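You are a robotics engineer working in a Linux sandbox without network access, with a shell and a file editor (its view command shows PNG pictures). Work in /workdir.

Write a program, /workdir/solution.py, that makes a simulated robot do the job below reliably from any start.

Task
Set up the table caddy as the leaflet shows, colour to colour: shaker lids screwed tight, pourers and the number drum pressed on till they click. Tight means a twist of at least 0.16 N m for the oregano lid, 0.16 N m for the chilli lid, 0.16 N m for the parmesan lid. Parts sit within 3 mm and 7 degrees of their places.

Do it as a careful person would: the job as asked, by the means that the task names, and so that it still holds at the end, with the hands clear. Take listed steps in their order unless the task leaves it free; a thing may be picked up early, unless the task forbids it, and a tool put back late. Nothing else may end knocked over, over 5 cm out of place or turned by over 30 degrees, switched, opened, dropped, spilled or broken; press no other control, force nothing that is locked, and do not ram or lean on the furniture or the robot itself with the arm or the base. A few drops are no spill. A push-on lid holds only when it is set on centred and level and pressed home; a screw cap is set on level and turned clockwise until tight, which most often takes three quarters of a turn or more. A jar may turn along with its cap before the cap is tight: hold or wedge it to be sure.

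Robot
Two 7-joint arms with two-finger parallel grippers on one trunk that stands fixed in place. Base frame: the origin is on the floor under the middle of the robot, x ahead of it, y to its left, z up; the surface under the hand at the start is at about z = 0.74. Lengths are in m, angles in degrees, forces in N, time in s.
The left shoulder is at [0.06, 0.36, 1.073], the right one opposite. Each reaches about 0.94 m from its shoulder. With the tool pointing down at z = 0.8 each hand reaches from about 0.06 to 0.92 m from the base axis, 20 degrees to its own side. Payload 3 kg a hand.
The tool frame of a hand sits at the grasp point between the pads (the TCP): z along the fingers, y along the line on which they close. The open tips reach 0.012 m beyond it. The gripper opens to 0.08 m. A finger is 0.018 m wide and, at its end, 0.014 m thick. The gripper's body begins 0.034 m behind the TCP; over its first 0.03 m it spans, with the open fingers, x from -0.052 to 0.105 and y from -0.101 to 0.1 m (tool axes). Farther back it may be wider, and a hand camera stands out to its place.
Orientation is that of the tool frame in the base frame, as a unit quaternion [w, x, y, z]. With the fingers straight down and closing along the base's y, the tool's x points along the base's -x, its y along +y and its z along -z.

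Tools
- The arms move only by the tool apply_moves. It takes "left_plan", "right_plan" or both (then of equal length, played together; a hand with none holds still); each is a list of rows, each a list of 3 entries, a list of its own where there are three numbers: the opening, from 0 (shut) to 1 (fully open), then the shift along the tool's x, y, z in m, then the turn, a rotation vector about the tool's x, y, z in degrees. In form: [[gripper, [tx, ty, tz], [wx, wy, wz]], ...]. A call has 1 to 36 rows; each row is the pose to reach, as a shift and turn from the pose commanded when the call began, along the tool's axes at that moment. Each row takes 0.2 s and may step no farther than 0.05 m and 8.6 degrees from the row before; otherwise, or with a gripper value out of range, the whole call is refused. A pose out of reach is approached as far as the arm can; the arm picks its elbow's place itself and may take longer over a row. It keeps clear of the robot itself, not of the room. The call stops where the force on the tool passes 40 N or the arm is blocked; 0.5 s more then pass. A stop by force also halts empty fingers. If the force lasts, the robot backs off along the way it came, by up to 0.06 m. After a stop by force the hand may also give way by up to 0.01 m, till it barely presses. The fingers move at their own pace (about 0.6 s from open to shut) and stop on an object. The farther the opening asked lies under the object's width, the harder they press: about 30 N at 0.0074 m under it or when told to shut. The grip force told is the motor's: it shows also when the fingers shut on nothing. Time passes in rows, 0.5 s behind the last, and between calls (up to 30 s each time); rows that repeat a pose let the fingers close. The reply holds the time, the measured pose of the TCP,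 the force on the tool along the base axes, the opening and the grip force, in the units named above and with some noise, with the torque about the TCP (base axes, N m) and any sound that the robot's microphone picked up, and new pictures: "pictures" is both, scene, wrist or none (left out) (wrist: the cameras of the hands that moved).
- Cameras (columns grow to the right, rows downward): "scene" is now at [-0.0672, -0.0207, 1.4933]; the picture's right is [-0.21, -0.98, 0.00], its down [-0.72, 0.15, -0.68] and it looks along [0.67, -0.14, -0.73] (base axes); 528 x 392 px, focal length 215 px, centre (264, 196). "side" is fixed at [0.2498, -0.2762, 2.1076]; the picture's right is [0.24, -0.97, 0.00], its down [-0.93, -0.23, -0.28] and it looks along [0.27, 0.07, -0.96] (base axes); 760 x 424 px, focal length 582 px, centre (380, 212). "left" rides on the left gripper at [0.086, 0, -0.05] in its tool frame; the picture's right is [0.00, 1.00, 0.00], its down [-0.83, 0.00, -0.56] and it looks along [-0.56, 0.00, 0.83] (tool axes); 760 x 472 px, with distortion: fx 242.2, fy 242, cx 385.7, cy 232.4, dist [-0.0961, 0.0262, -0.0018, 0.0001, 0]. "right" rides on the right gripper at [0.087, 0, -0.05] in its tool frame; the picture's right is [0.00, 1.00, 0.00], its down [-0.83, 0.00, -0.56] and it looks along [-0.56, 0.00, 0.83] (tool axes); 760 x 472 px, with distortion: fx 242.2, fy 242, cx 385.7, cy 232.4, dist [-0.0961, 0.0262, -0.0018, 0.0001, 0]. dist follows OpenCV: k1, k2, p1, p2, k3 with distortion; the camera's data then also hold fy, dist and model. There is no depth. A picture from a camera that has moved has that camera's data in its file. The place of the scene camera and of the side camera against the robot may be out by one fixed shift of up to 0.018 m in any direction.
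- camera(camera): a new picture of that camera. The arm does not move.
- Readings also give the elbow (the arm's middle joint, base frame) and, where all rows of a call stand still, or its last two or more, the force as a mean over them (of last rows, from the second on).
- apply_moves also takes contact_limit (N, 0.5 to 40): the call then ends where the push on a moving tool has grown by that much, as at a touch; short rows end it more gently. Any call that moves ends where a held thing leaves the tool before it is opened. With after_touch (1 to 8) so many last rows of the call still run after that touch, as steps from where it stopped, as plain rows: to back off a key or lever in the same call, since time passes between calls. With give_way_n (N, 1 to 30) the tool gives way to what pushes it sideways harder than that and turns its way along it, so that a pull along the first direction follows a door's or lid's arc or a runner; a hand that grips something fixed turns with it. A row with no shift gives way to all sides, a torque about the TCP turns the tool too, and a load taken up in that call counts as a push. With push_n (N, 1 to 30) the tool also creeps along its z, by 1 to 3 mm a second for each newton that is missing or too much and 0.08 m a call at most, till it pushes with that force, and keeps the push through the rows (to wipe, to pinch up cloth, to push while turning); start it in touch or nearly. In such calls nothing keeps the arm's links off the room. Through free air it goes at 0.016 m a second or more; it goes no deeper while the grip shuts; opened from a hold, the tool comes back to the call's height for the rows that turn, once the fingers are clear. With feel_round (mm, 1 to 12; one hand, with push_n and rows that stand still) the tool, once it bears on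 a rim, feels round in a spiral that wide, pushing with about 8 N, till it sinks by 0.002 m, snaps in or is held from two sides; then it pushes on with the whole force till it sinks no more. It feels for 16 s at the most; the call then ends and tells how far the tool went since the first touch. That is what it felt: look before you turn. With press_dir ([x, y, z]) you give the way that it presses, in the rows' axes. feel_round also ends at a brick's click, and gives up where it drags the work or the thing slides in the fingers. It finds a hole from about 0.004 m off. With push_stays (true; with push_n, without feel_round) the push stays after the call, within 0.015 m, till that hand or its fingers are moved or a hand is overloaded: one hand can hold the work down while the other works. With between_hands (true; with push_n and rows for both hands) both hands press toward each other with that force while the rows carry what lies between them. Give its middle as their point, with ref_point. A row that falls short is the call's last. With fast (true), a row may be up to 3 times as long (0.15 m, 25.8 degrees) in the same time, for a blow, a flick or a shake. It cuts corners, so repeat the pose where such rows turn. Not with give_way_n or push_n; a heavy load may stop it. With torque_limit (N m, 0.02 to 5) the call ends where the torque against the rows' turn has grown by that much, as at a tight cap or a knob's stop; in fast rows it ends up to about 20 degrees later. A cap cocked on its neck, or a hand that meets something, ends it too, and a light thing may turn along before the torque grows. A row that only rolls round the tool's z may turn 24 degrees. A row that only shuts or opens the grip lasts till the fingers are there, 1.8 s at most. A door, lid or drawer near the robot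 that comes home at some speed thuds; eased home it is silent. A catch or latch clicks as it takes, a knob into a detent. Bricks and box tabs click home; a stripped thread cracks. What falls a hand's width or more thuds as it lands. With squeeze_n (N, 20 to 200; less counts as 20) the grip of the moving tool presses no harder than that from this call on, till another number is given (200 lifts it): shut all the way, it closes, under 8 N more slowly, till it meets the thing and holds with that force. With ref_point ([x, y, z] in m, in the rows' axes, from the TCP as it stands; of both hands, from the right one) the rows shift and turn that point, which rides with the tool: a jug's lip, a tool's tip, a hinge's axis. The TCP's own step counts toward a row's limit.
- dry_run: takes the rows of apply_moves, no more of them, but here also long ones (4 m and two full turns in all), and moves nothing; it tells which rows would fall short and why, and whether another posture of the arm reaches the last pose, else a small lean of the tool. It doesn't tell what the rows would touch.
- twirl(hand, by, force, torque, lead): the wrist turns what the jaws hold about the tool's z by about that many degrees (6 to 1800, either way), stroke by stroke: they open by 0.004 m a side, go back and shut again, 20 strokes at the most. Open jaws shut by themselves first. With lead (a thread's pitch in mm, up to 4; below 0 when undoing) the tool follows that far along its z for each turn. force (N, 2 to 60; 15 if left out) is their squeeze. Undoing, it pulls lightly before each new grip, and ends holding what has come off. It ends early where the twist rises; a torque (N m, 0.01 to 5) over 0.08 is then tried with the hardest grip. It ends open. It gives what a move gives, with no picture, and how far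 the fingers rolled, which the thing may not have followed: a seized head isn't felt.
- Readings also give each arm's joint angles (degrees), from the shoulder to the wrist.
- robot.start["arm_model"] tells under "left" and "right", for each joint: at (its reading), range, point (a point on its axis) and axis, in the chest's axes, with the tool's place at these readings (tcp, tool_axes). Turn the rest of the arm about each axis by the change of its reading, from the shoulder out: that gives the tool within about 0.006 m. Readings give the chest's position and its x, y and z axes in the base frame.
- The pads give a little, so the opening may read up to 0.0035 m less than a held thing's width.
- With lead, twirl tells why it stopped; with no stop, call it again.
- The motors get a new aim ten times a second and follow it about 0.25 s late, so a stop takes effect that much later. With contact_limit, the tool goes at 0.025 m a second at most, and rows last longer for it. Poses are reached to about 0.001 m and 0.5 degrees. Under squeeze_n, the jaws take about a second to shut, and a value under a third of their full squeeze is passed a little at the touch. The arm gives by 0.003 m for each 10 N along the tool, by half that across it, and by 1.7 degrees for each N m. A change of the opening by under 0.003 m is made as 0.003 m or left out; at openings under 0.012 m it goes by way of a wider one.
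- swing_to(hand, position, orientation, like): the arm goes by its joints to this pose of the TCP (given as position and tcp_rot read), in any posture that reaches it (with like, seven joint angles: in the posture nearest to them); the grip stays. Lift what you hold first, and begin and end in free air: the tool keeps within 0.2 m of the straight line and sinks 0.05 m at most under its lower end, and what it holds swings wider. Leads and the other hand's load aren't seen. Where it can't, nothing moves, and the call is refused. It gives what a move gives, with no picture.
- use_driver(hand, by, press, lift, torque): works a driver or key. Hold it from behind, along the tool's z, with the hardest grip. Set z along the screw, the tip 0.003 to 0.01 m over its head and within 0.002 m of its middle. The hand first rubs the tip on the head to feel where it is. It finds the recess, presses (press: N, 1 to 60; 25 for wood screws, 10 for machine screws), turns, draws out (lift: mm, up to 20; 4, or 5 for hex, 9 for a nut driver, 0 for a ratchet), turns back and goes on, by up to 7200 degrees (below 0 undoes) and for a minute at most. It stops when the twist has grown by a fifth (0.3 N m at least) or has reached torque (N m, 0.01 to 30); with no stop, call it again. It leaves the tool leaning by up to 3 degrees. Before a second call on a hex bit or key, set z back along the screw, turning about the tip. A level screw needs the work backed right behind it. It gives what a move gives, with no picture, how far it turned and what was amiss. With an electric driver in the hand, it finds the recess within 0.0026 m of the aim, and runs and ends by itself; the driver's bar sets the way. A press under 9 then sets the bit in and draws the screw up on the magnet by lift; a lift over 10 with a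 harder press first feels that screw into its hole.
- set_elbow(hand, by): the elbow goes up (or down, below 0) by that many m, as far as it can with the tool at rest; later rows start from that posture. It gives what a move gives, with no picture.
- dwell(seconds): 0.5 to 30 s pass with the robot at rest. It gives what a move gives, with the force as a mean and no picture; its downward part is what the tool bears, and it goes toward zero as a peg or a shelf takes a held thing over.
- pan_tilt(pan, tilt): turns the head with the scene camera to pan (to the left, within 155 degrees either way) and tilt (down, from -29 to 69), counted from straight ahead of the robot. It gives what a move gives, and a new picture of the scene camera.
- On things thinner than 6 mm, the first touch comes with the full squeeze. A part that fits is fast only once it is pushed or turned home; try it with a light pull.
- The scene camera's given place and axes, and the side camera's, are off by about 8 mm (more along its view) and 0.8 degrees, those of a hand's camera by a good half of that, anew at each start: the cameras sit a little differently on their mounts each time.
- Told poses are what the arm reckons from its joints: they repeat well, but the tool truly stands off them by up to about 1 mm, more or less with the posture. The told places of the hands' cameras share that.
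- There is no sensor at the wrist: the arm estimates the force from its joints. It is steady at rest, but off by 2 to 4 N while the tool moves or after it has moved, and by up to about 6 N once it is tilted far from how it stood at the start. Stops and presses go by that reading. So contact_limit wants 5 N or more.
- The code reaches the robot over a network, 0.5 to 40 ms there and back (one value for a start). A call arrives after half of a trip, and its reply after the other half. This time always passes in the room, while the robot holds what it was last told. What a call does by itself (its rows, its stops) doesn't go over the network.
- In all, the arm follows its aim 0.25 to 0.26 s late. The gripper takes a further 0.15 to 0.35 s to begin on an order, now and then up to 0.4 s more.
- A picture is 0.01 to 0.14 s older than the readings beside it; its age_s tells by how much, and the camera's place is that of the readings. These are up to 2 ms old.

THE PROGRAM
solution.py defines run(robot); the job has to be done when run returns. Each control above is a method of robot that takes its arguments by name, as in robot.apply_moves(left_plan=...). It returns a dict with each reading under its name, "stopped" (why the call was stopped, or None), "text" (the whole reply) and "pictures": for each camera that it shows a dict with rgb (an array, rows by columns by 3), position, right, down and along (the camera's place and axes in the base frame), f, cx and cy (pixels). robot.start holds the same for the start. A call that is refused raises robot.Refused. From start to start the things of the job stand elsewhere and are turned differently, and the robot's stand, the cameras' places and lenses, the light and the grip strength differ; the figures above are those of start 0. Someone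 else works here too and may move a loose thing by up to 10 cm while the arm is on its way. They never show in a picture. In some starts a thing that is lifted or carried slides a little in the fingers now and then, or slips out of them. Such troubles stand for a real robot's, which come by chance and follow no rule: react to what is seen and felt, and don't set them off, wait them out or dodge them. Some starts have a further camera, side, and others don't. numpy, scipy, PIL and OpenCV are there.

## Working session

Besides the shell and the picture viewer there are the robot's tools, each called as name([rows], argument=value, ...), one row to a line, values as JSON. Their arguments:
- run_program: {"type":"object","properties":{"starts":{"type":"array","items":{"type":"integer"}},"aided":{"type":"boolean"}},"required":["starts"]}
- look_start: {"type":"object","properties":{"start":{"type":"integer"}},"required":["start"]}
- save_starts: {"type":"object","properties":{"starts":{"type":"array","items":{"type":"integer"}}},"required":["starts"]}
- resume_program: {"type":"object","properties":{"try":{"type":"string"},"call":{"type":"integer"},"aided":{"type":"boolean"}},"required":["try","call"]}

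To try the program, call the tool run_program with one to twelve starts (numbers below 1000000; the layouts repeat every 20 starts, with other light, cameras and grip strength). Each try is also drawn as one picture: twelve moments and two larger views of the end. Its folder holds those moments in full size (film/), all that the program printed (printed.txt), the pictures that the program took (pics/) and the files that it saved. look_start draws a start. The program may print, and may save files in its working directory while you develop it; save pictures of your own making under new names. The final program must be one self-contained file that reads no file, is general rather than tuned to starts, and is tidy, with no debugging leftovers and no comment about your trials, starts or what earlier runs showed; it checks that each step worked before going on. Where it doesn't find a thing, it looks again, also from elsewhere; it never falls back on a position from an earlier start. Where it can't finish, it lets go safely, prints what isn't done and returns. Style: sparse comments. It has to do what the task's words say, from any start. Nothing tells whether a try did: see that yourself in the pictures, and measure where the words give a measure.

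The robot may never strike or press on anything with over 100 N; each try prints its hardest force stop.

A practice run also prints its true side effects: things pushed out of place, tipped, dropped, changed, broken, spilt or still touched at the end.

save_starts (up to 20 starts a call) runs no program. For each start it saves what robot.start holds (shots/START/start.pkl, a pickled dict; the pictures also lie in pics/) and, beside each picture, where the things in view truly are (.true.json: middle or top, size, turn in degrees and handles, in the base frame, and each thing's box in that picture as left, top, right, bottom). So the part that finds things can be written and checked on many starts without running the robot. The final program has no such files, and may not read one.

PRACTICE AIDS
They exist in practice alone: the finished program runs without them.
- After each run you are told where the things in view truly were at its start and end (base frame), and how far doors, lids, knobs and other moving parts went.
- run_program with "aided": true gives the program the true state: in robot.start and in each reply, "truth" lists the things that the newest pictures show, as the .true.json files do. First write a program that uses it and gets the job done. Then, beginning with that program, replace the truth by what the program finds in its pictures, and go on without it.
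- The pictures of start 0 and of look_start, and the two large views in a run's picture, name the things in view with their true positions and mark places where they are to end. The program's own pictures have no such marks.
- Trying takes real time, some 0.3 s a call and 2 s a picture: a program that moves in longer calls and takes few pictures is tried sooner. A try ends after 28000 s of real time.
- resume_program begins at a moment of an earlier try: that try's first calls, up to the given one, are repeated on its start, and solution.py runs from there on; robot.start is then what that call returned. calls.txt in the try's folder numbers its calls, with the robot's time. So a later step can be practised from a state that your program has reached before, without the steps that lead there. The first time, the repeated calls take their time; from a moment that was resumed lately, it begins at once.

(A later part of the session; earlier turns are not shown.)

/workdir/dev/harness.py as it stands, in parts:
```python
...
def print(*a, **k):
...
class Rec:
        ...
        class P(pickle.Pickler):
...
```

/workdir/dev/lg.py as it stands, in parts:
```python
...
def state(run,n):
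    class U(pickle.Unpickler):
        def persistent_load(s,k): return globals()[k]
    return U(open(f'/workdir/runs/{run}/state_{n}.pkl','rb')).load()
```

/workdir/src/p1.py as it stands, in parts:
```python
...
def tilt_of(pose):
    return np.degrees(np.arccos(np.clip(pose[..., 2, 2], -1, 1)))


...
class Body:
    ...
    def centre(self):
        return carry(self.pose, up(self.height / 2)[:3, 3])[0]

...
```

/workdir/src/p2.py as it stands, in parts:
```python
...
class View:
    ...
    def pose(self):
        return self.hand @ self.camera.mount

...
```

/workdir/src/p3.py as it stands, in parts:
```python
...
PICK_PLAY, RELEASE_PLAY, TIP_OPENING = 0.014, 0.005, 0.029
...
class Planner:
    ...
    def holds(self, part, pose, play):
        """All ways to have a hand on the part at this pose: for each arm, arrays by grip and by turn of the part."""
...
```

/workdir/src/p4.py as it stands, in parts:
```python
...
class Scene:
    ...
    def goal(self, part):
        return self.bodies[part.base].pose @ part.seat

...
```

```bash
cd /workdir && cat src/p4.py | sed -n 1,340p
```

```text
# ---------------------------------------------------------------- the scene

LOAD_SIGMA = (0.004, 0.0006, 0.004, 0, 5, 0)  # how far a held part may slide, along and about the tool's axes
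SURE, LIKELY = 0.5, 0.36  # scores of a match


class Scene:
    """Where everything is, kept up to date from the wrist pictures."""

    def __init__(self):
        self.parts = make_parts()
        self.caddy, self.leaflet = Caddy(self.parts), Leaflet()
        self.bodies = {body.name: body for body in (self.caddy, self.leaflet, *self.parts.values())}
        self.table = None

    def others(self, body):
        return [other for other in self.bodies.values() if other is not body and other.pose is not None]

    def seek(self, body, views, **area):
        """The score of the best resting pose of a body in the views, and that pose."""
        return max((find(body, views, self.others(body), tilt, self.table, **area) for tilt in body.tilts),
                   key=lambda item: item[0])

    def find_leaflet(self, views):
        """Finds the leaflet, which stands somewhere behind the caddy and faces the robot."""
        for view in views:
            view.hide([self.caddy])
        matcher = Matcher(self.leaflet, views, self.leaflet.stance(0))
        behind = frame(self.caddy.pose[:3, 3] + (0.33, 0, 0), (0, 0, -90))
        rough = [matcher.search(behind, (0.06, 0.1), 6, rounds=1, count=1000) for _ in range(4)]
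        poses = np.array([matcher.search(pose, (0.01, 0.04), 3, rounds=5) for pose in rough])
        self.leaflet.pose = poses[matcher.rate(poses).argmax()]

    def find_parts(self, views):
        """Finds the plainest parts first, since each find rules out look-alikes of the rest."""
        for least, part in product((0.65, SURE, LIKELY), self.parts.values()):
            if part.pose is None:
                score, pose = self.seek(part, views)
                part.pose = pose if score > least else None

    def goal(self, part):
        return self.bodies[part.base].pose @ part.seat

    def shift(self, body, pose):
        """Moves a body along with all that sits on it."""
        for part in self.parts.values():
            if part.placed and part.base == body.name:
                self.shift(part, pose @ inverse(body.pose) @ part.pose)
        body.pose = pose

    def mask(self, body, views):
        """Hides whatever may stand in front of the body. Gives the share of it that stays in sight."""
        corners = carry(body.pose, body.key.corners())
        for view in views:
            eye = view.pose[:3, 3]
            reach = np.linalg.norm(body.centre() - eye) + body.radius
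            view.hide([other for other in self.others(body)
                       if np.linalg.norm(other.centre() - eye) < reach and not (body.placed and other.name == body.base)
                       and carry(other.pose, other.corners)[:, 2].max() > corners[:, 2].min() + 0.004])
        return max(view.lookup(corners)[2].mean() for view in views)

    def measure(self, body, views, sigma, **options):
        if not views:
            return Fit(body.pose, 0, 0, 0)
        self.mask(body, views)
        return align(body, body.pose, views, sigma, **options)

    def calibrate(self, views):
        """Corrects the cameras' places on the hands, and the caddy's pose, so that all views of it agree."""
        self.caddy.pose = self.measure(self.caddy, views, (0.01, 0.01, 0, 0, 0, 3), reaches=(14, 10, 6, 3, 2),
                                       mount=(0.006,) * 3 + (0.6,) * 3).pose

    def confirm(self, part, views, least_sight=0.4):
        """Checks a loose part's place, and finds it nearby if it has been moved. False if it is gone."""
        if self.mask(part, views) < least_sight:
            return True
        found = Matcher(part, views, part.pose).settle(part.pose)
        for pose in [part.tipped(tilt) for tilt in part.tilts if 1 < abs(tilt - tilt_of(part.pose)) < 45]:
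            other = Matcher(part, views, pose).settle(pose)
            found = other if other[0] > found[0] + 0.04 else found
        if found[0] < SURE:
            other = self.seek(part, views, centre=part.centre()[:2], reach=(0.15, 0.15))
            found = other if other[0] > max(found[0] + 0.1, LIKELY + 0.05) else found
        if found[0] > LIKELY - 0.04:
            part.pose = found[1]
        return part.pose is found[1]

    def confirm_around(self, part, views):
        """Checks the places of the loose parts near this one."""
        for other in self.others(part):
            if other.loose and np.linalg.norm(other.centre() - part.centre()) < 0.25:
                self.confirm(other, views, 0.8)

    def shows(self, part, views):
        """Whether the views show a placed part in its place."""
        fit = self.measure(part, views, (0.002, 0.002, 0.002, 0, 0, 0), reaches=(4, 2))
        return fit.traced > 20 and max(fit.share, Matcher(part, views).rate(fit.pose[None])[0]) > 0.45

    def track_caddy(self, views):
        """Follows small moves of the caddy."""
        fit = self.measure(self.caddy, views, (0.001, 0.001, 0.0005, 0, 0, 0.3))
        if fit.traced > 40 and fit.share < 0.85:
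            wide = self.measure(self.caddy, views, (0.008, 0.008, 0.0005, 0, 0, 3), reaches=(16, 10, 6, 3, 2))
            if wide.share > 0.7 and wide.close > 1.1 * fit.close + 10:
                fit = wide
        if fit.share > 0.5:
            fit.pose[2, 3] = np.clip(fit.pose[2, 3], TABLE - 0.001, TABLE + 0.001)
            self.shift(self.caddy, fit.pose)
        elif fit.traced > 100 and fit.share < 0.35:
            raise Trouble("the caddy isn't where it was")

    def track_base(self, part, views):
        self.track_caddy(views)
        base = self.bodies[part.base]
        if base is not self.caddy:
            sigma = (0.0002, 0.0002, 0, 0.5, 0.5, 0) if base.kind == "post" else (0.0005, 0.0005, 0, 0, 0, 0)
            fit = self.measure(base, views, sigma, reaches=(4, 2))
            if fit.share < 0.4 and base.kind != "post":
                wide = self.measure(base, views, (0.004, 0.004, 0, 0, 0, 0), reaches=(12, 7, 4, 2))
                fit = wide if wide.share > fit.share + 0.15 and wide.traced > 30 else fit
            if fit.share > 0.37:
                base.pose = fit.pose

    def load_in_view(self, arm, view, guess, reaches):
        """Where the view shows the held part, in the tool frame."""
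        arm.load.pose = view.hand @ guess
        fit = self.measure(arm.load, [view], LOAD_SIGMA, pivot=view.hand, reaches=reaches)
        return fit._replace(pose=inverse(view.hand) @ fit.pose)

    def track_load(self, arm, view):
        """Follows a slide of the held part by comparing the view with the one from when it was gripped."""
        part = arm.load
        fit = self.load_in_view(arm, view, arm.seen.pose, (3, 2))
        if fit.share < 0.8 * arm.seen.share:
            wide = self.load_in_view(arm, view, arm.seen.pose, (16, 10, 6, 3, 2))
            if wide.share > fit.share + 0.2:
                fit = wide
        grasp = fit.pose @ inverse(arm.seen.pose) @ arm.grasp
        moved = np.linalg.norm(carry(grasp, part.corners) - carry(arm.grasp, part.corners), axis=1).max()
        if moved > 0.0015 and fit.share > 0.7 * arm.seen.share:
            arm.grasp, arm.seen = grasp, fit
        part.pose = view.hand @ arm.grasp


# ---------------------------------------------------------------- the job

THREAD_TURN, THREAD_DEPTH, LAST_STROKE = 540, 0.0045, 45
# Viewpoints of the left hand, mirrored for the right: (x, y, z, heading, lean) and (heading, lean, distance).
WIDE_LOOKS = (0.4, 0.3, 1.05, 0, 0), (0.58, 0.08, 1.08, 0, -10), (0.66, 0.38, 1.06, -60, 0)
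CADDY_LOOKS = (-30, -15, 0.27), (-100, -10, 0.28), (40, 0, 0.29), (-30, 15, 0.34), (-50, 45, 0.38)


class Outdated(Trouble):
    """Things aren't where they were when the move was planned."""


def probes(part):
    """Offsets on a hexagonal grid, the likeliest first; the cameras judge x less well than y."""
    spacing, count = (0.001, 33) if part.kind == "post" else (0.0014, 19)
    grid = np.array([(i + j / 2, j * 0.866, 0) for i in range(-5, 6) for j in range(-3, 4)])
    return spacing * grid[np.argsort(np.hypot(grid[:, 0] + 0.01, 1.4 * grid[:, 1]))][:count]


class Job:
    def __init__(self, robot):
        self.robot = robot
        self.arms = [Arm(robot, "right"), Arm(robot, "left")]
        self.scene = Scene()
        self.planner = Planner(self.arms, self.scene.bodies)
        self.done = set()

    # Getting about

    def travel(self, arm, end, above=0.06):
        """Takes the hand over the things to a pose straight above end."""
        for other in self.arms if end is not arm.rest else []:
            if other is not arm and not other.load:
                self.park(other)
        route = self.planner.route(arm, arm.station, end, arm.load, arm.grasp, above)
        route = route or not arm.load and self.planner.detour(arm, end, above)
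        if not route:
            raise Trouble("no clear route")
        lift, stations = route
        if lift > 0.003:
            arm.rise(lift, hold=0)
        for station in stations:
            if arm.load and not arm.holds_load():
                raise Trouble("it slipped")
            arm.swing(station)

    def park(self, arm):
        if np.linalg.norm(arm.pose[:3, 3] - arm.rest.pose[:3, 3]) > 0.04:
            self.travel(arm, arm.rest, 0)

    def look_from(self, arm, poses):
        """A list with the view from the easiest of these poses; empty if none can be reached."""
        costs, joints = self.planner.postures(arm, poses, self.planner.crowding(poses, arm.opening, None))
        for k in np.argsort(costs + 0.2 * np.linalg.norm(joints - arm.joints, axis=1))[:3]:
            station = Station(poses[k], joints[k])
            if costs[k] < IN_THE_WAY and self.planner.route(arm, arm.station, station, above=0):
                self.travel(arm, station, 0)
                return [arm.look()]
        return []

    def look_at(self, arm, spot, headings, lean, distance):
        focus = carry(arm.camera.mount, np.array([[0, 0, distance]]))[0]
        return self.look_from(arm, frame(spot) @ tool(headings, lean) @ frame(-focus))

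    def look_down_on(self, spot, headings=np.arange(-90, 91, 30), lean=0, distance=0.33):
        for arm in sorted(self.arms, key=lambda arm: -arm.sign * spot[1]):
            views = self.look_at(arm, spot, headings, lean, distance)
            if views:
                return views
        return []

    def look_over_caddy(self):
        """From straight above, the parts hide the least of its edges."""
        centre = self.scene.caddy.centre()
        return self.look_down_on(centre, np.arange(0, 360, 30), -30, 0.38) or self.look_down_on(centre)

    # Finding things

    def survey(self):
        """Finds the caddy, calibrates the wrist cameras on it, and then finds the parts."""
        scene, caddy, views = self.scene, self.scene.caddy, []
        self.arms[1].swing(self.arms[1].rest)
        for arm in self.arms:
            side, wide = arm.sign, []
            for x, y, z, heading, lean in WIDE_LOOKS:
                wide += self.look_from(arm, frame([(x, y * side, z)]) @ tool(heading * side, lean))
            arm.camera.balance_on_table(wide)
            views += wide
            scene.table = table_top(views)
            if caddy.pose is None:
                self.find_caddy(views)
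            scene.find_leaflet(views)
            for heading, lean, distance in CADDY_LOOKS:
                views += self.look_at(arm, caddy.centre(), np.array([0, -12, 12]) + heading * side, lean, distance)
            scene.calibrate(views)
        scene.find_leaflet(views)
        scene.find_parts(views)
        for part in scene.parts.values():
            if part.pose is None:
                self.hunt(part)

    def find_caddy(self, views):
        """Finds the caddy, with whatever sits in it, in these views or else in further ones."""
        scene, caddy = self.scene, self.scene.caddy
        loose = [body for body in scene.others(caddy) if not body.placed]
        for spot in ((0.6, 0, TABLE), (0.6, -0.2, TABLE), (0.6, 0.2, TABLE), None):
            pose = find(caddy, views, loose, 0, scene.table)[1]
            if pose is not None:
                last = pose if caddy.pose is None else caddy.pose
                caddy.pose = last
                scene.shift(caddy, pose)
                fit = scene.measure(caddy, views, (0.01, 0.01, 0, 0, 0, 3), reaches=(14, 10, 6, 3))
                scene.shift(caddy, fit.pose if fit.share > 0.3 else last)
                if fit.share > 0.3:
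                    return
            if spot:
                views = views + self.look_from(self.arms[0], frame([np.add(spot, (0, 0, 0.33))]) @ tool(0, -10))
        raise Trouble("the caddy can't be found")

    def check_caddy(self):
        """Looks at the caddy from above and makes sure of its place."""
        views = self.look_over_caddy()
        try:
            self.scene.track_caddy(views)
        except Trouble:
            self.find_caddy(views)
            views = self.look_over_caddy()
            self.scene.track_caddy(views)
        return views

    def hunt(self, part, least=LIKELY):
        """Looks for a part, upright or fallen, from one place after another, beginning where it last was."""
        spots = [(x, y, TABLE) for x in (0.42, 0.68) for y in (-0.42, -0.15, 0.1, 0.35)]
        if part.pose is not None:
            last = np.r_[part.centre()[:2], TABLE]
            spots = [last, last] + sorted(spots, key=lambda spot: np.linalg.norm(spot - last))
        part.pose, part.tilts, views, best = None, {*part.tilts, 0, 90}, [], (least, None)
        for spot, headings in zip(spots, cycle(((-30, 0, 30), (-90, -60, 60, 90)))):
            views = views[-2:] + self.look_down_on(spot + RANDOM.uniform(-0.03, 0.03, 3) * (1, 1, 0), headings)
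            if len(views) > 1:
                best = max(best, self.scene.seek(part, views), key=lambda item: item[0])
            if best[1] is not None and best[0] > SURE:
                break
        part.pose = best[1]

    def review(self, part, views):
        """Tells whether a placed part is in its place. One that isn't seen there is looked for on the table."""
        if not self.scene.shows(part, views) and not self.scene.shows(part, self.look_down_on(part.centre())):
            place = part.pose
            self.hunt(part, SURE)
            if part.pose is None:
                part.pose = place
            else:
                part.placed = part.tight = False
                self.done.discard(part.name)
        return part.placed

    # Handling

    def pick(self, part, plan):
        arm, scene = plan.arm, self.scene
        planned, grip = part.pose, inverse(part.pose) @ plan.start.pose
        lying = tilt_of(planned) > 45
        part.width, opening = plan.width, plan.width + PICK_PLAY
        clear = carry(planned, part.corners)[:, 2].max() + 0.02 - plan.start.pose[2, 3]
        self.travel(arm, plan.start, clear + 0.05)
        views = []
        for low in (False, True):
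            if low:
                arm.set_fingers(opening)
                arm.move(up(clear) @ part.pose @ grip)
            views.append(arm.look())
            if not scene.confirm(part, views[-1:]) and not part.faint:
                self.hunt(part)
                part.faint = part.pose is not None and np.linalg.norm((part.pose - planned)[:3, 3]) < 0.01
                raise Outdated()
            scene.confirm_around(part, views[-1:])
            moved = np.linalg.norm(carry(part.pose, part.corners) - carry(planned, part.corners), axis=1).max()
            if moved > 0.03 or abs(tilt_of(part.pose) - tilt_of(planned)) > 5:
                raise Outdated()
            if self.planner.in_the_way(arm, plan.start._replace(pose=part.pose @ grip), opening, part):
                raise Outdated()
        sigma = (0.002, 0.002, 0.0005, 0, 0, 2 * (lying or part.turns > 0))
        fit = scene.measure(part, views, sigma, pivot=frame(part.centre()), reaches=(4, 2))
        part.pose = fit.pose if fit.share > 0.35 else part.pose
        part.pose = up(planned[2, 3] - part.pose[2, 3]) @ part.pose
        target = part.pose @ grip
        if np.linalg.norm((target - arm.aim)[:2, 3]) > 0.003:
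            arm.move(up(clear) @ target, hold=0)
        arm.move(target, step=0.005, contact_limit=12)
        self.close(arm, part)
        arm.origin = plan.start._replace(pose=target), part.pose
        self.take_over(arm, part, grip)
```

```bash
cd /workdir && cat src/p4.py | sed -n 341,700p
```

```text
    def close(self, arm, part):
        arm.set_fingers(0)
        arm.move(arm.aim)
        if abs(arm.width - part.width) > 0.005:
            arm.set_fingers(part.width + PICK_PLAY)
            part.faint = False
            raise Trouble("the fingers didn't close on it")

    def take_over(self, arm, part, grip):
        """Works out how the part sits between the fingers that have just closed on it."""
        view = arm.look()
        held = inverse(view.hand) @ part.pose
        held[:3] = Rotation.align_vectors([(0, 1, 0)], [held[:3, :3] @ grip[:3, 1]])[0].as_matrix() @ held[:3]
        held[1, 3] -= (held @ grip)[1, 3]
        part.pose = view.hand @ held
        fit = self.scene.measure(part, [view], (0.0005, 0.0005, 0.0003, 0, 0, 0), reaches=(4, 2))
        arm.load, arm.grasp = part, inverse(view.hand) @ fit.pose
        arm.seen = self.scene.load_in_view(arm, view, arm.grasp, (3, 2))
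        arm.seen = self.scene.load_in_view(arm, view, arm.seen.pose, (3, 2))

    def check_load(self, arm):
        """Makes sure that the part is still held, and gives the view that shows how."""
        if abs(arm.width - arm.load.width) > 0.008:
            raise Trouble("it slipped")
        view = arm.look()
        self.scene.track_load(arm, view)
        return view

    def hand_for(self, arm, pose, near):
        """The hand's pose that brings the held part to pose, turned about its axis to come closest to near."""
        wish = inverse(pose) @ near @ arm.grasp
        angle = np.degrees(np.arctan2(wish[1, 0] - wish[0, 1], wish[0, 0] + wish[1, 1]))
        if arm.load.turns:
            angle = round(angle * arm.load.turns / 360) * 360 / arm.load.turns
        return pose @ spin(angle) @ inverse(arm.grasp)

    def lower(self, arm, target, past=0.01):
        """Goes down toward target, and so far past it, till it touches. Gives the hand's height over target."""
        goal = up(-past) @ target
        arm.follow(line(arm.aim, goal, 0.003) + [goal], contact_limit=7)
        height = arm.pose[2, 3] - target[2, 3]
        arm.aim = up(height) @ target
        return height

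    def release(self, arm, play):
        part = arm.load
        part.pose = arm.pose @ arm.grasp
        arm.load = arm.grasp = None
        arm.set_fingers(part.width + play)
        return max(0, carry(part.pose, part.corners)[:, 2].max() - arm.pose[2, 3]) + 0.025

    def set_down(self, arm, station, pose):
        """Puts the held part on the table."""
        part = arm.load
        self.travel(arm, station)
        if not arm.holds_load():
            raise Trouble("it slipped")
        self.scene.track_load(arm, arm.look())
        target = self.hand_for(arm, pose, station.pose)
        arm.move(up(0.012) @ target, hold=0)
        self.lower(arm, target, 0.05)
        clear = self.release(arm, PICK_PLAY)
        part.pose = pose
        part.tilts = {*part.tilts, round(tilt_of(pose))}
        arm.rise(clear)

    def seat(self, plan):
        """Puts the held part into or onto its base, trying neighbouring spots where it lands on the rim."""
        arm, part, scene = plan.arm, plan.arm.load, self.scene
        self.travel(arm, plan.end, part.entry + 0.05)
        views = [self.check_load(arm)]
        scene.track_caddy(views)
        arm.move(up(part.entry + 0.012) @ self.hand_for(arm, scene.goal(part), plan.end.pose))
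        for offset in probes(part):
            scene.track_base(part, views + [self.check_load(arm)])
            views = []
            target = self.hand_for(arm, scene.goal(part), plan.end.pose)
            across = target[:3, 1] * (1, 1, 0)
            target = frame(offset[0] * np.cross((0, 0, 1), across) + offset[1] * across) @ target
            arm.move(up(part.entry + 0.004) @ target, hold=0)
            height = self.lower(arm, target)
            if not -0.006 < height < part.entry + 0.006:
                raise Trouble(f"the {part.base} isn't where it was")
            if height < 0.75 * part.entry and self.press_home(arm, target):
                break
            arm.move(up(part.entry + 0.01) @ target)
        else:
            if part.dropped and part.kind in ("lid", "drum"):
                self.turn_over(arm)
            raise Trouble("it won't go in")
        clear = self.release(arm, RELEASE_PLAY)
        part.pose, part.placed, part.progress = scene.goal(part), True, ([0], [0])
        arm.rise(clear)
        if not self.review(part, [arm.look()]):
            raise Trouble("it didn't stay in its place")

    def turn_over(self, giver):
        """Passes a part that has landed upside down to the other hand, which sets it down the right way up."""
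        part, taker = giver.load, next(arm for arm in self.arms if arm is not giver)
        offer, take, berth, rest = self.planner.hand_over(giver, taker, self.scene.table)
        flip, grip = up(part.height) @ pitch(180), inverse(offer.pose @ giver.grasp) @ take.pose
        self.travel(giver, offer, 0)
        self.check_load(giver)
        back = frame((0, 0.1 * taker.sign, 0))
        self.travel(taker, take._replace(pose=back @ part.pose @ grip), 0)
        self.check_load(giver)
        taker.move(back @ part.pose @ grip, part.width + PICK_PLAY)
        taker.move(part.pose @ grip, step=0.005, contact_limit=12)
        self.close(taker, part)
        self.release(giver, PICK_PLAY)
        part.pose, taker.origin = part.pose @ flip, (berth, rest)
        self.take_over(taker, part, inverse(flip) @ grip)
        giver.move(inverse(back) @ giver.aim)
        self.set_down(taker, berth, rest)

    def press_home(self, arm, target):
        """Pushes a part that has entered its place the rest of the way. Tells whether it got there."""
        if arm.load.kind in ("pourer", "drum"):
            for force in (26, 30):
                if not arm.clicked:
                    arm.push([arm.aim] * 8, force)
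            return arm.clicked
        if arm.pose[2, 3] - target[2, 3] > 0.003:
            arm.push([arm.aim] * 6, 12)
        return arm.pose[2, 3] - target[2, 3] < 0.45 * arm.load.entry

    def reach_lid(self, lid):
        """Takes a hand over the lid. Gives it, the end of its stroke as seen from the lid, and the stroke's angle."""
        plan, angle = self.planner.stroke(lid)
        if not angle:
            raise Trouble("no room to turn it")
        self.travel(plan.arm, plan.start, 0.05)
        plan.arm.set_fingers(TIP_OPENING)
        return plan.arm, frame(-lid.pose[:3, 3]) @ plan.end.pose, angle

    def screw(self, lid):
        """Turns the lid with the fingertips on its top; their push keeps the shaker from turning along."""
        arm, offset, widest = self.reach_lid(lid)
        views = [arm.look()]
        self.scene.track_caddy(views)
        fit = self.scene.measure(lid, views, (0.002, 0.002, 0, 0, 0, 0))
        axis = frame((fit.pose if fit.share > 0.35 else lid.pose)[:3, 3])
        (turns, depths), top, stalled = lid.progress, None, False
        arm.move(up(0.012) @ axis @ spin(widest) @ offset, hold=0)
        for _ in range(3 * THREAD_TURN // min(widest, LAST_STROKE)):
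            start = axis @ spin(widest if turns[-1] + widest < THREAD_TURN + 20 else min(widest, LAST_STROKE)) @ offset
            reached = arm.rub(start, axis @ offset, 30)
            turns.append(turns[-1] + np.linalg.norm(steps_of(inverse(start) @ reached)[3:]))
            if top is None:
                before, after = THREAD_DEPTH * ramp(np.array(turns[-2:]), 0, THREAD_TURN)
                top = reached[2, 3] + depths[-1] + after - before
            depths.append(top - reached[2, 3])
            lid.pose = up(depths[-2] - depths[-1]) @ lid.pose
            stalled = turns[-1] > THREAD_TURN + 80 and depths[-1] - np.interp(turns[-1] - 120, turns, depths) < 0.00045
            if stalled:
                break
        arm.rise(0.03)
        if not stalled or max(depths) < THREAD_DEPTH - 0.0006:
            raise Trouble("it didn't screw down")
        lid.tight = True

    def straighten(self, lid):
        """Makes sure that the shaker stands upright; one that leans is drawn back by its lid."""
        for _ in range(4):
            views = self.check_caddy()
            lid.pose = up(-THREAD_DEPTH) @ self.scene.goal(lid)
            fit = self.scene.measure(lid, views, (0.006, 0.006, 0, 0, 0, 0), reaches=(10, 6, 3, 2))
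            if fit.share < 0.35 or np.linalg.norm((fit.pose - lid.pose)[:2, 3]) < 0.004:
                return
            arm, offset, angle = self.reach_lid(lid)
            start, end = (frame(pose[:3, 3] + (0, 0, 0.005)) @ spin(angle) @ offset for pose in (fit.pose, lid.pose))
            arm.move(up(0.012) @ start, hold=0)
            arm.rub(start, end, 12)
            arm.rise(0.03)
        raise Trouble("the shaker stands askew")

    # The steps of the job

    def clear_away(self, part, shun):
        plan = self.planner.aside(part, self.scene.table, shun)
        rest = plan.end.pose @ inverse(plan.start.pose) @ part.pose
        self.pick(part, plan)
        self.set_down(plan.arm, plan.end, rest)
        raise Outdated()

    def make_room(self, caddy):
        """Moves parts that would get hemmed in, and draws the caddy nearer if its far side lacks room."""
        planner = self.planner
        plan = planner.caddy_move()
        goal, blockers = caddy.pose, []
        if plan:
            goal = plan.end.pose @ inverse(plan.start.pose) @ caddy.pose
            swept = planner.gaps(carry(np.array(line(caddy.pose, goal, 0.01)), caddy.key.skin()), [caddy])
            blockers = [body for body, gap in swept.items() if gap.min() < 0.006 and body.loose]
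            for station in (plan.start, plan.end):
                blockers += planner.in_the_way(plan.arm, station, RIM_WIDTH + PICK_PLAY, caddy)
        for blocker in blockers or planner.hemmed_in(goal):
            self.clear_away(blocker, carry(goal, caddy.key.skin()))
        if plan:
            self.draw_caddy(plan, goal)

    def draw_caddy(self, plan, goal):
        arm, caddy, opening = plan.arm, self.scene.caddy, RIM_WIDTH + PICK_PLAY
        grip = inverse(caddy.pose) @ plan.start.pose
        self.travel(arm, plan.start, 0.08)
        arm.set_fingers(opening)
        self.scene.track_caddy([arm.look()])
        arm.move(up(0.02) @ caddy.pose @ grip, hold=0)
        arm.move(caddy.pose @ grip, step=0.005, contact_limit=12)
        arm.set_fingers(0)
        arm.follow(line(arm.aim, plan.end.pose, 0.005, 3))
        caddy.pose = goal
        arm.set_fingers(opening)
        arm.rise(0.06)
        self.check_caddy()

    def install(self, part):
        """Takes the part to its place, by way of the table if it has to be gripped anew."""
        scene = self.scene
        if not part.placed:
            if part.pose is None:
                self.hunt(part)
            if part.pose is None:
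                raise Trouble("it can't be found")
            plan, final = self.planner.transfer(part, scene.goal(part), scene.table)
            for station, play in ((plan.start, PICK_PLAY), (plan.end, RELEASE_PLAY)):
                for blocker in self.planner.in_the_way(plan.arm, station, plan.width + play, part):
                    wrist = plan.arm.chain.links(station.joints[None])[0, -5:]
                    self.clear_away(blocker, np.vstack([station.pose[:3, 3], wrist]))
            if final and part.base == scene.caddy.name and tilt_of(plan.end.pose) < 140:
                # Leaning so far, the hand won't see the caddy when it gets there.
                scene.track_caddy(self.look_at(plan.arm, scene.caddy.centre(), np.arange(-90, 91, 30), -10, 0.3))
            rest = plan.end.pose @ inverse(plan.start.pose) @ part.pose
            self.pick(part, plan)
            if not final:
                self.set_down(plan.arm, plan.end, rest)
                part.relayed = True
                raise Outdated()
            self.seat(plan)
        if part.kind == "lid":
            if not part.tight:
                self.screw(part)
            self.straighten(part)
        self.done.add(part.name)

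    def inspect(self, caddy):
        """Looks over all that has been placed."""
        views = self.check_caddy()
        for arm in self.arms:
            views += self.look_at(arm, caddy.centre() + (0, 0, 0.05), -arm.sign * np.array([45, 60, 75]), 10, 0.35)
        placed = [part for part in self.scene.parts.values() if part.placed]
        for part in placed:
            if not any(other.base == part.name for other in placed):
                self.review(part, views)

    def let_go(self, arm):
        """Puts what a hand holds back where it came from, or else straight down."""
        try:
            if arm.holds_load():
                self.set_down(arm, *arm.origin)
        except Trouble:
            if arm.holds_load():
                drop = carry(arm.pose @ arm.grasp, arm.load.corners)[:, 2].min() - TABLE
                self.lower(arm, up(-drop) @ arm.aim)
                arm.rise(self.release(arm, PICK_PLAY))

    def recover(self, body):
        """Frees the hands, and looks for the caddy, for the body and for whatever they have lost."""
        doubtful = {body} if body.loose else set()
        for arm in self.arms:
            self.let_go(arm)
            if arm.load:
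                doubtful.add(arm.load)
                arm.load.dropped = True
                self.release(arm, PICK_PLAY)
        views = self.check_caddy()
        if body.placed:
            self.review(body, views)
        for part in doubtful:
            self.hunt(part)

    def attempt(self, step, body):
        """Runs a step till it works, or has failed four times."""
        failures, failed = 0, any(arm.load for arm in self.arms)
        for _ in range(14):
            try:
                if failed:
                    self.recover(body)
                    failed = False
                if failures < 4:
                    step(body)
                return
            except Outdated:
                pass
            except Exception as trouble:
                print(f"{body.name}: {trouble}")
                self.planner.note_mishap()
                failures, failed = failures + 1, True
        print(f"{body.name}: things keep turning up elsewhere")

    def run(self):
        self.survey()
        self.attempt(self.make_room, self.scene.caddy)
        for _ in range(2):
            for part in map(self.scene.parts.get, ORDER):
                if part.name not in self.done and part.base in (self.scene.caddy.name, *self.done):
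                    self.attempt(self.install, part)
            self.attempt(self.inspect, self.scene.caddy)
            if len(self.done) == len(ORDER):
                return

    def finish(self):
        for step, arm in product((self.let_go, self.park), self.arms):
            try:
                step(arm)
            except Exception as trouble:
                print(f"{arm.side} arm: {trouble}")


def run(robot):
    job = Job(robot)
    try:
        job.run()
    except Exception as trouble:
        print(f"Stopped: {trouble}")
    job.finish()
    missing = [name for name in ORDER if name not in job.done]
    print("Not done: " + ", ".join(missing) if missing else "The caddy is set up.")
```

```bash
cd /workdir && cat dev/lg.py; cat dev/mock.py; cat /tmp/ed.py
```

```text
import os; os.environ['OPENBLAS_NUM_THREADS']='1'
import sys,pickle,time,json,glob
exec(''.join(open(f'/workdir/src/p{i}.py').read() for i in (1,2,3,4)))
np.set_printoptions(precision=3,suppress=True,linewidth=220)
from PIL import Image
import functools
@functools.lru_cache(4)
def L(run): return pickle.load(open(f'/workdir/runs/{run}/log.pkl','rb'))
def qpose(r,h):
    q=r[h+'_tcp_rot']; return frame(r[h+'_position'],Rotation.from_quat([*q[1:],q[0]]).as_rotvec(degrees=True))
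def lean_of(p): return np.degrees(np.arctan2(-p[2,0],-p[2,2]))
def head_of(p): return np.degrees(np.arctan2(-p[0,1],p[1,1]))
def calls(run,a,b,names=()):
    for n,name,kw,r in L(run)['log']:
        if a<=n<=b:
            h=kw.get('hand') or kw.get('camera') or ('left' if 'left_plan' in kw else 'right')
            s=f'{n} {name} {h} '
            if name=='apply_moves':
                rows=kw[h+'_plan']; s+=f"{len(rows)} rows last {rows[-1][0]:.2f} {np.array(rows[-1][1])} {np.array(rows[-1][2]).round(1)} { {k:v for k,v in kw.items() if 'plan' not in k and k!='press_dir'} }"
            if h+'_position' in r:
                p=qpose(r,h); s+=f" -> {p[:3,3]} lean {lean_of(p):.0f} head {head_of(p):.0f} w {r[h+'_gripper_width']} F {r[h+'_contact_force']} q {np.array(r[h+'_joint angles']).round()} {str(r.get('stopped') or '')[:40]}"
            for t in r.get('truth',[]):
                if any(x in t['name'] for x in names): s+=f"\n        {t['name']} {t['centre']} yaw {t['yaw']} tilt {t['tilt']}"
            print(s)
def rebuild(run,n):
    """The view of call n and the scene as it was believed to be then."""
    looks=L(run)['looks']; i=next(i for i,x in enumerate(looks) if x['n']==n); k=looks[i]
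    f=sorted((x for x in glob.glob(f'/workdir/runs/{run}/pics/*.png') if '/000_' not in x),key=lambda x:int(x.split('/')[-1].split('_')[0]))[i-len(looks)]; assert k['side'] in f
    pic=json.load(open(f[:-3]+'json')); pic['rgb']=np.array(Image.open(f).convert('RGB'))
    cam=Camera(pic,k['hand']); cam.mount=k['mount'].copy(); cam.balance=k['balance']
    if cam.balance is not None:
        cube=np.stack(np.meshgrid(*[np.arange(64)*4+1.5]*3,indexing='ij'),-1).reshape(-1,3); cam.palette=(255*classify(cube,cam.balance)).astype(np.uint8)
    v=View(cam,pic,k['hand'][:3,3],k['opening']); v.hand=k['hand'].copy()
    sc=Scene(); sc.table=k['table']
    for name,b in sc.bodies.items():
        b.pose=k['poses'].get(name); b.placed=name in k['placed']
    if k['load']: sc.bodies[k['load']].pose=v.hand@k['grasp']
    return v,sc,k
def draw(view,bodies,mask=True,zoom=1,box=None,edges=0):
    im=view.rgb.copy()
    if mask: im[view.clear==0]//=2
    x0,y0,x1,y1=box or (0,0,760,472)
    im=cv2.resize(im[y0:y1,x0:x1],None,fx=zoom,fy=zoom,interpolation=cv2.INTER_CUBIC)
    def dot(u,c):
        if abs(u).max()<2000: cv2.circle(im,(int(round((u[0]-x0+.5)*zoom-.5)),int(round((u[1]-y0+.5)*zoom-.5))),int(zoom>2),c,-1)
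    for b in bodies:
        if b.pose is None: continue
        for piece in b.outline(carry(inverse(b.pose),view.pose[:3,3])[0]):
            for u in view.project(carry(b.pose,piece[1])): dot(u,(0,255,255))
        if edges:
            for u in trace(b,b.pose,view,edges)[1]: dot(u,(255,0,0))
    return im
def sheet(ims,name='/workdir/v/a.png',cols=2):
    ims=list(ims)
    while len(ims)%cols: ims.append(np.zeros_like(ims[0]))
    cv2.imwrite(name,np.vstack([np.hstack(ims[i:i+cols]) for i in range(0,len(ims),cols)])[...,::-1])
if len(sys.argv)>3 and sys.argv[0].endswith('lg.py'): calls(sys.argv[1],int(sys.argv[2]),int(sys.argv[3]),sys.argv[4:])
def survey_views(run):
    looks=[k for k in L(run)['looks'] if k['phase']=='']; cams={}; views=[]
    later=L(run)['looks'][len(looks):]
    for k in looks:
        v,sc,_=rebuild(run,k['n']); h=k['side']
        if h not in cams:
            last=[x for x in L(run)['looks'] if x['side']==h][-1]; cam=cams[h]=v.camera; cam.mount=last['mount'].copy(); cam.balance=last['balance']
            cube=np.stack(np.meshgrid(*[np.arange(64)*4+1.5]*3,indexing='ij'),-1).reshape(-1,3); cam.palette=(255*classify(cube,cam.balance)).astype(np.uint8)
        v.camera=cams[h]; views.append(v)
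    sc=Scene(); k=later[0]; sc.table=k['table']; sc.caddy.pose=k['poses']['table caddy']; sc.leaflet.pose=k['poses']['leaflet']
    return views,sc,looks[-1]['truth']
def state(run,n):
    class U(pickle.Unpickler):
        def persistent_load(s,k): return globals()[k]
    return U(open(f'/workdir/runs/{run}/state_{n}.pkl','rb')).load()
exec(open('/workdir/dev/tp.py').read()); exec(open('/workdir/src/p4.py').read())
class Mock:
    class Refused(Exception): pass
    def __init__(s,st):
        s.start=st; s.t=0; s.calls=0; s.pics=0; s.a={h:Arm(Fake(st),h) for h in('left','right')}; s.worst=(1,None); s.job=None
    def reply(s,stop=None,text=''):
        s.calls+=1; r={'stopped':stop,'text':text,'time_s':s.t}
        for h,a in s.a.items():
            x,y,z,w=Rotation.from_matrix(a.pose[:3,:3]).as_quat()
            r.update({h+'_position':a.pose[:3,3].tolist(),h+'_tcp_rot':[w,x,y,z],h+'_joint angles':np.degrees(a.joints),h+'_gripper_width':a.width,h+'_contact_force':[0,0,0]})
        return r
    def apply_moves(s,left_plan=None,right_plan=None,**o):
        h='left' if left_plan else 'right'; a=s.a[h]; rows=left_plan or right_plan; p0=a.pose; prev=np.eye(4); assert len(rows)<=36; k=3 if o.get('fast') else 1; text='heard: click' if 'push_n' in o else ''
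        me=next(x for x in s.job.arms if x.side==h)
        for g,t,w in rows:
            assert 0<=g<=1
            f=frame(t,w); d=steps_of(inverse(prev)@f); assert np.linalg.norm(d[:3])<=.05*k and np.linalg.norm(d[3:])<=8.6*k,d; prev=f
            a.pose=p0@f; q,ok=a.chain.solve(a.pose[None],a.joints[None]); a.joints=q[0]; s.t+=max(.2,np.linalg.norm(d[:3])/.025*('contact_limit' in o))
            if not ok[0]: print('  unreachable row',s.cur.name,np.degrees(q[0]).round())
            w=max(g*.08,s.cur.width if g==0 else 0)
            if abs(w-a.width)>.001: s.t+=.8
            a.width=w
            if s.cur:
                gap=s.job.planner.gaps(carry(a.pose[None],hand_points(a.width)),[s.cur,me.load])
                for b,v in gap.items():
                    if v[0]<s.worst[0] and b.name!=s.cur.base: s.worst=(float(v[0].round(4)),s.cur.name,b.name)
        s.t+=.5
        if 'push_n' in o and rows[-1][0]>0:
            ang=np.linalg.norm(rows[-1][2])
            s.cur.turn=getattr(s.cur,'turn',0)+ang; a.pose[2,3]-=.003+min(s.cur.turn,540)/360*.003
        return s.reply(text=text)
    def swing_to(s,hand,position,orientation,like):
        a=s.a[hand]; w,x,y,z=orientation; a.pose=frame(position,Rotation.from_quat([x,y,z,w]).as_rotvec(degrees=True)); a.joints=np.radians(like); s.t+=2; return s.reply()
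    def camera(s,camera): s.pics+=1; return {'pictures':s.start['pictures']}
Scene.shows=lambda *a: True
Scene.calibrate=lambda *a: None
def align(body,pose,views,sigma,**k): return Fit(pose.copy(),100,100,1)
class View:
    def hide(s,b): pass
    def __init__(s,camera,picture,position,opening): s.hand=M.a['left' if picture is M.start['pictures']['left'] else 'right'].pose.copy(); s.pose=s.hand@camera.mount
Scene.mask=lambda *a: None; Scene.confirm=lambda *a: True; Scene.confirm_around=lambda *a: None
def survey(j):
    arms,B,top=world(S); j.scene.table=top
    for k,b in j.scene.bodies.items(): b.pose=B[k].pose
    j.arms[1].swing(j.arms[1].rest)
Job.survey=survey
def lower(j,arm,target,past=0): arm.move(target); return 0
Job.lower=lower
oldc=Job.make_room
def make_room(j,c):
    M.cur=j.scene.caddy; M.cur.width=RIM_WIDTH; before=M.cur.pose.copy(); oldc(j,c)
    if not np.allclose(before,M.cur.pose): print('  caddy moved',steps_of(M.cur.pose)-steps_of(before))
Job.make_room=make_room
old=Job.pick
def pick(j,p,pl): M.cur=p; M.picks+=1; old(j,p,pl)
Job.pick=pick
if __name__=='__main__':
  for S in map(int,sys.argv[1:]):
    M=Mock(pickle.load(open(f'/workdir/shots/{S}/start.pkl','rb'))); M.cur=None; M.picks=0; t0=time.time()
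    j=M.job=Job(M); j.run(); j.finish(); print(S,'missing',[n for n in ORDER if n not in j.done],f'{M.t:.0f}s calls {M.calls} pics {M.pics} picks {M.picks} worst',M.worst,f'cpu {time.time()-t0:.0f}',flush=True)
def sub(f,a,b,n=1):
    f=f'/workdir/src/{f}.py' if '/' not in f else f
    s=open(f).read(); assert s.count(a)>=1,(f,a); assert n is None or s.count(a)==n,(f,a,s.count(a)); open(f,'w').write(s.replace(a,b))
```

```bash
cd /workdir && cp -r src src_bak_028 && ls runs/028_start53 | tr '\n' ' '; echo; ls runs/028_start71 | tr '\n' ' '; echo; cat dev/tp.py; cat > dev/x_why.py <<'EOF'
exec(open('/workdir/dev/lg.py').read())
run,n,name=sys.argv[1],int(sys.argv[2]),sys.argv[3]
j=state(run,n); P=j.planner; part=j.scene.parts[name]
print(part.pose, tilt_of(part.pose))
for b in j.scene.bodies.values():
    if b.pose is not None: print(b.name,b.centre(),b.placed)
starts=P.holds(part,part.pose,PICK_PLAY); ends=P.holds(part,j.scene.goal(part),RELEASE_PLAY)
for arm in j.arms:
    print(arm.side,'start',starts[arm][0].min(1),'\n  end',ends[arm][0].min(1))
print([round(float(np.degrees(np.arctan2(-g.pose[2,0],-g.pose[2,2])))) for g in part.grips])
EOF
```

```text
calls.txt dev.txt film film.png log.pkl pics printed.txt solution.py state_107.pkl state_115.pkl state_137.pkl state_159.pkl state_176.pkl state_198.pkl state_220.pkl state_241.pkl state_261.pkl state_281.pkl state_34.pkl state_350.pkl state_423.pkl state_486.pkl state_515.pkl state_523.pkl state_532.pkl state_540.pkl state_55.pkl state_75.pkl state_82.pkl state_91.pkl state_99.pkl 
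calls.txt dev.txt film film.png log.pkl pics printed.txt solution.py state_104.pkl state_127.pkl state_150.pkl state_170.pkl state_187.pkl state_207.pkl state_229.pkl state_251.pkl state_272.pkl state_292.pkl state_372.pkl state_445.pkl state_452.pkl state_462.pkl state_470.pkl state_478.pkl state_486.pkl state_516.pkl state_522.pkl state_529.pkl state_537.pkl state_64.pkl state_83.pkl 
import os; os.environ['OPENBLAS_NUM_THREADS']='1'
import sys,pickle,time,json,glob
exec(''.join(open(f'/workdir/src/p{i}.py').read() for i in (1,2,3)))
np.set_printoptions(precision=3,suppress=True,linewidth=200)
def truth(s):
    T={}
    for k in (s%20,s%20+20):
        for f in glob.glob(f'/workdir/shots/{k}/pics/*.true.json'):
            d=json.load(open(f))
            for t in (d if isinstance(d,list) else d['things']): T[t['name']]=t
    return T
def tpose(t,body):
    c=np.array(t['centre']); yaw=t['yaw']+(180 if body.kind=='post' else 0)
    R=spin(yaw)@pitch(90) if t['tilt']>80 else spin(yaw)
    return frame(c)@R@up(-body.height/2)
class Fake:
    def __init__(s,st): s.start=st
ORDER=["oil cruet","vinegar cruet","oil pourer","vinegar pourer","napkin bundle","number post","number drum","oregano shaker","chilli shaker","parmesan shaker","oregano lid","chilli lid","parmesan lid","toothpick dispenser"]
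def world(s):
    T=truth(s); st=pickle.load(open(f'/workdir/shots/{s}/start.pkl','rb')); arms=[Arm(Fake(st),h) for h in('left','right')]
    parts=make_parts(); c=Caddy(parts); c.pose=tpose(T[c.name],c); lf=Leaflet(); lf.pose,top=pickle.load(open('/workdir/dev/leaflets.pkl','rb'))[s%20]
    for p in parts.values(): p.pose=tpose(T[p.name],p); p.pose[2,3]=p.stance(p.tilts[0])[2,3]
    for a in arms:
        a.pose=a.aim=frame((.3,a.sign*.48,1.12))@tool(0,0); a.joints=a.chain.solve(a.pose[None])[0][0]
    return arms,{**parts,c.name:c,lf.name:lf},top
def lean_of(p): return np.degrees(np.arctan2(-p[2,0],-p[2,2]))
def head_of(p): return np.degrees(np.arctan2(-p[0,1],p[1,1]))
```

```bash
cd /workdir && python3 dev/x_why.py 028_start53 91 "oil pourer"; python3 dev/x_why.py 028_start71 462 "oregano lid"
```

```text
[[ 0.222  0.784 -0.579  0.763]
 [ 0.281 -0.621 -0.732  0.142]
 [-0.934  0.    -0.358  0.761]
 [ 0.     0.     0.     1.   ]] 111.0
table caddy [ 0.595 -0.018  0.753] False
leaflet [ 0.898 -0.035  0.872] False
napkin bundle [ 0.47  -0.252  0.782] False
oregano lid [ 0.485 -0.437  0.748] False
chilli lid [ 0.625 -0.264  0.748] False
parmesan lid [ 0.378 -0.17   0.748] False
oil cruet [ 0.702 -0.036  0.813] True
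vinegar cruet [ 0.515 -0.092  0.813] True
oregano shaker [0.396 0.33  0.778] False
chilli shaker [0.555 0.367 0.778] False
parmesan shaker [0.48  0.203 0.778] False
oil pourer [0.748 0.123 0.751] False
vinegar pourer [ 0.733 -0.219  0.755] False
number post [0.405 0.071 0.75 ] False
number drum [0.347 0.145 0.76 ] False
toothpick dispenser [ 0.398 -0.057  0.776] False
right start [inf inf inf inf inf inf inf inf inf inf inf] 
  end [0.113 0.134 0.161 0.197 1.858   inf 0.161 0.197 0.618   inf   inf]
left start [inf inf inf inf inf inf inf inf inf inf inf] 
  end [0.112 0.134 0.161 0.197 3.322   inf 0.161 0.197 0.619   inf   inf]
[45, 55, 65, 75, 90, 110, -65, -75, -90, -110, -130]
[[1.    0.    0.    0.882]
 [0.    1.    0.    0.006]
 [0.    0.    1.    0.74 ]
 [0.    0.    0.    1.   ]] 0.0
table caddy [0.66  0.047 0.753] False
leaflet [ 1.046 -0.015  0.873] False
napkin bundle [0.606 0.063 0.79 ] True
oregano lid [0.882 0.006 0.748] False
chilli lid [0.696 0.001 0.82 ] True
parmesan lid [0.715 0.064 0.82 ] True
oil cruet [ 0.586 -0.033  0.813] True
vinegar cruet [0.643 0.153 0.813] True
oregano shaker [ 0.678 -0.061  0.786] True
chilli shaker [0.696 0.001 0.786] True
parmesan shaker [0.715 0.064 0.786] True
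oil pourer [ 0.586 -0.033  0.891] True
vinegar pourer [0.643 0.153 0.891] True
number post [0.654 0.048 0.819] True
number drum [0.654 0.048 0.898] True
toothpick dispenser [ 0.568 -0.107  0.776] False
right start [inf inf inf inf inf inf inf inf] 
  end [0.01  0.    0.108 0.739 0.124 0.    0.    0.   ]
left start [inf inf inf inf inf inf inf inf] 
  end [  inf   inf 1.559 0.839 0.801 1.119 2.829   inf]
[-40, -30, -20, -10, 0, 10, 18, 25]
```

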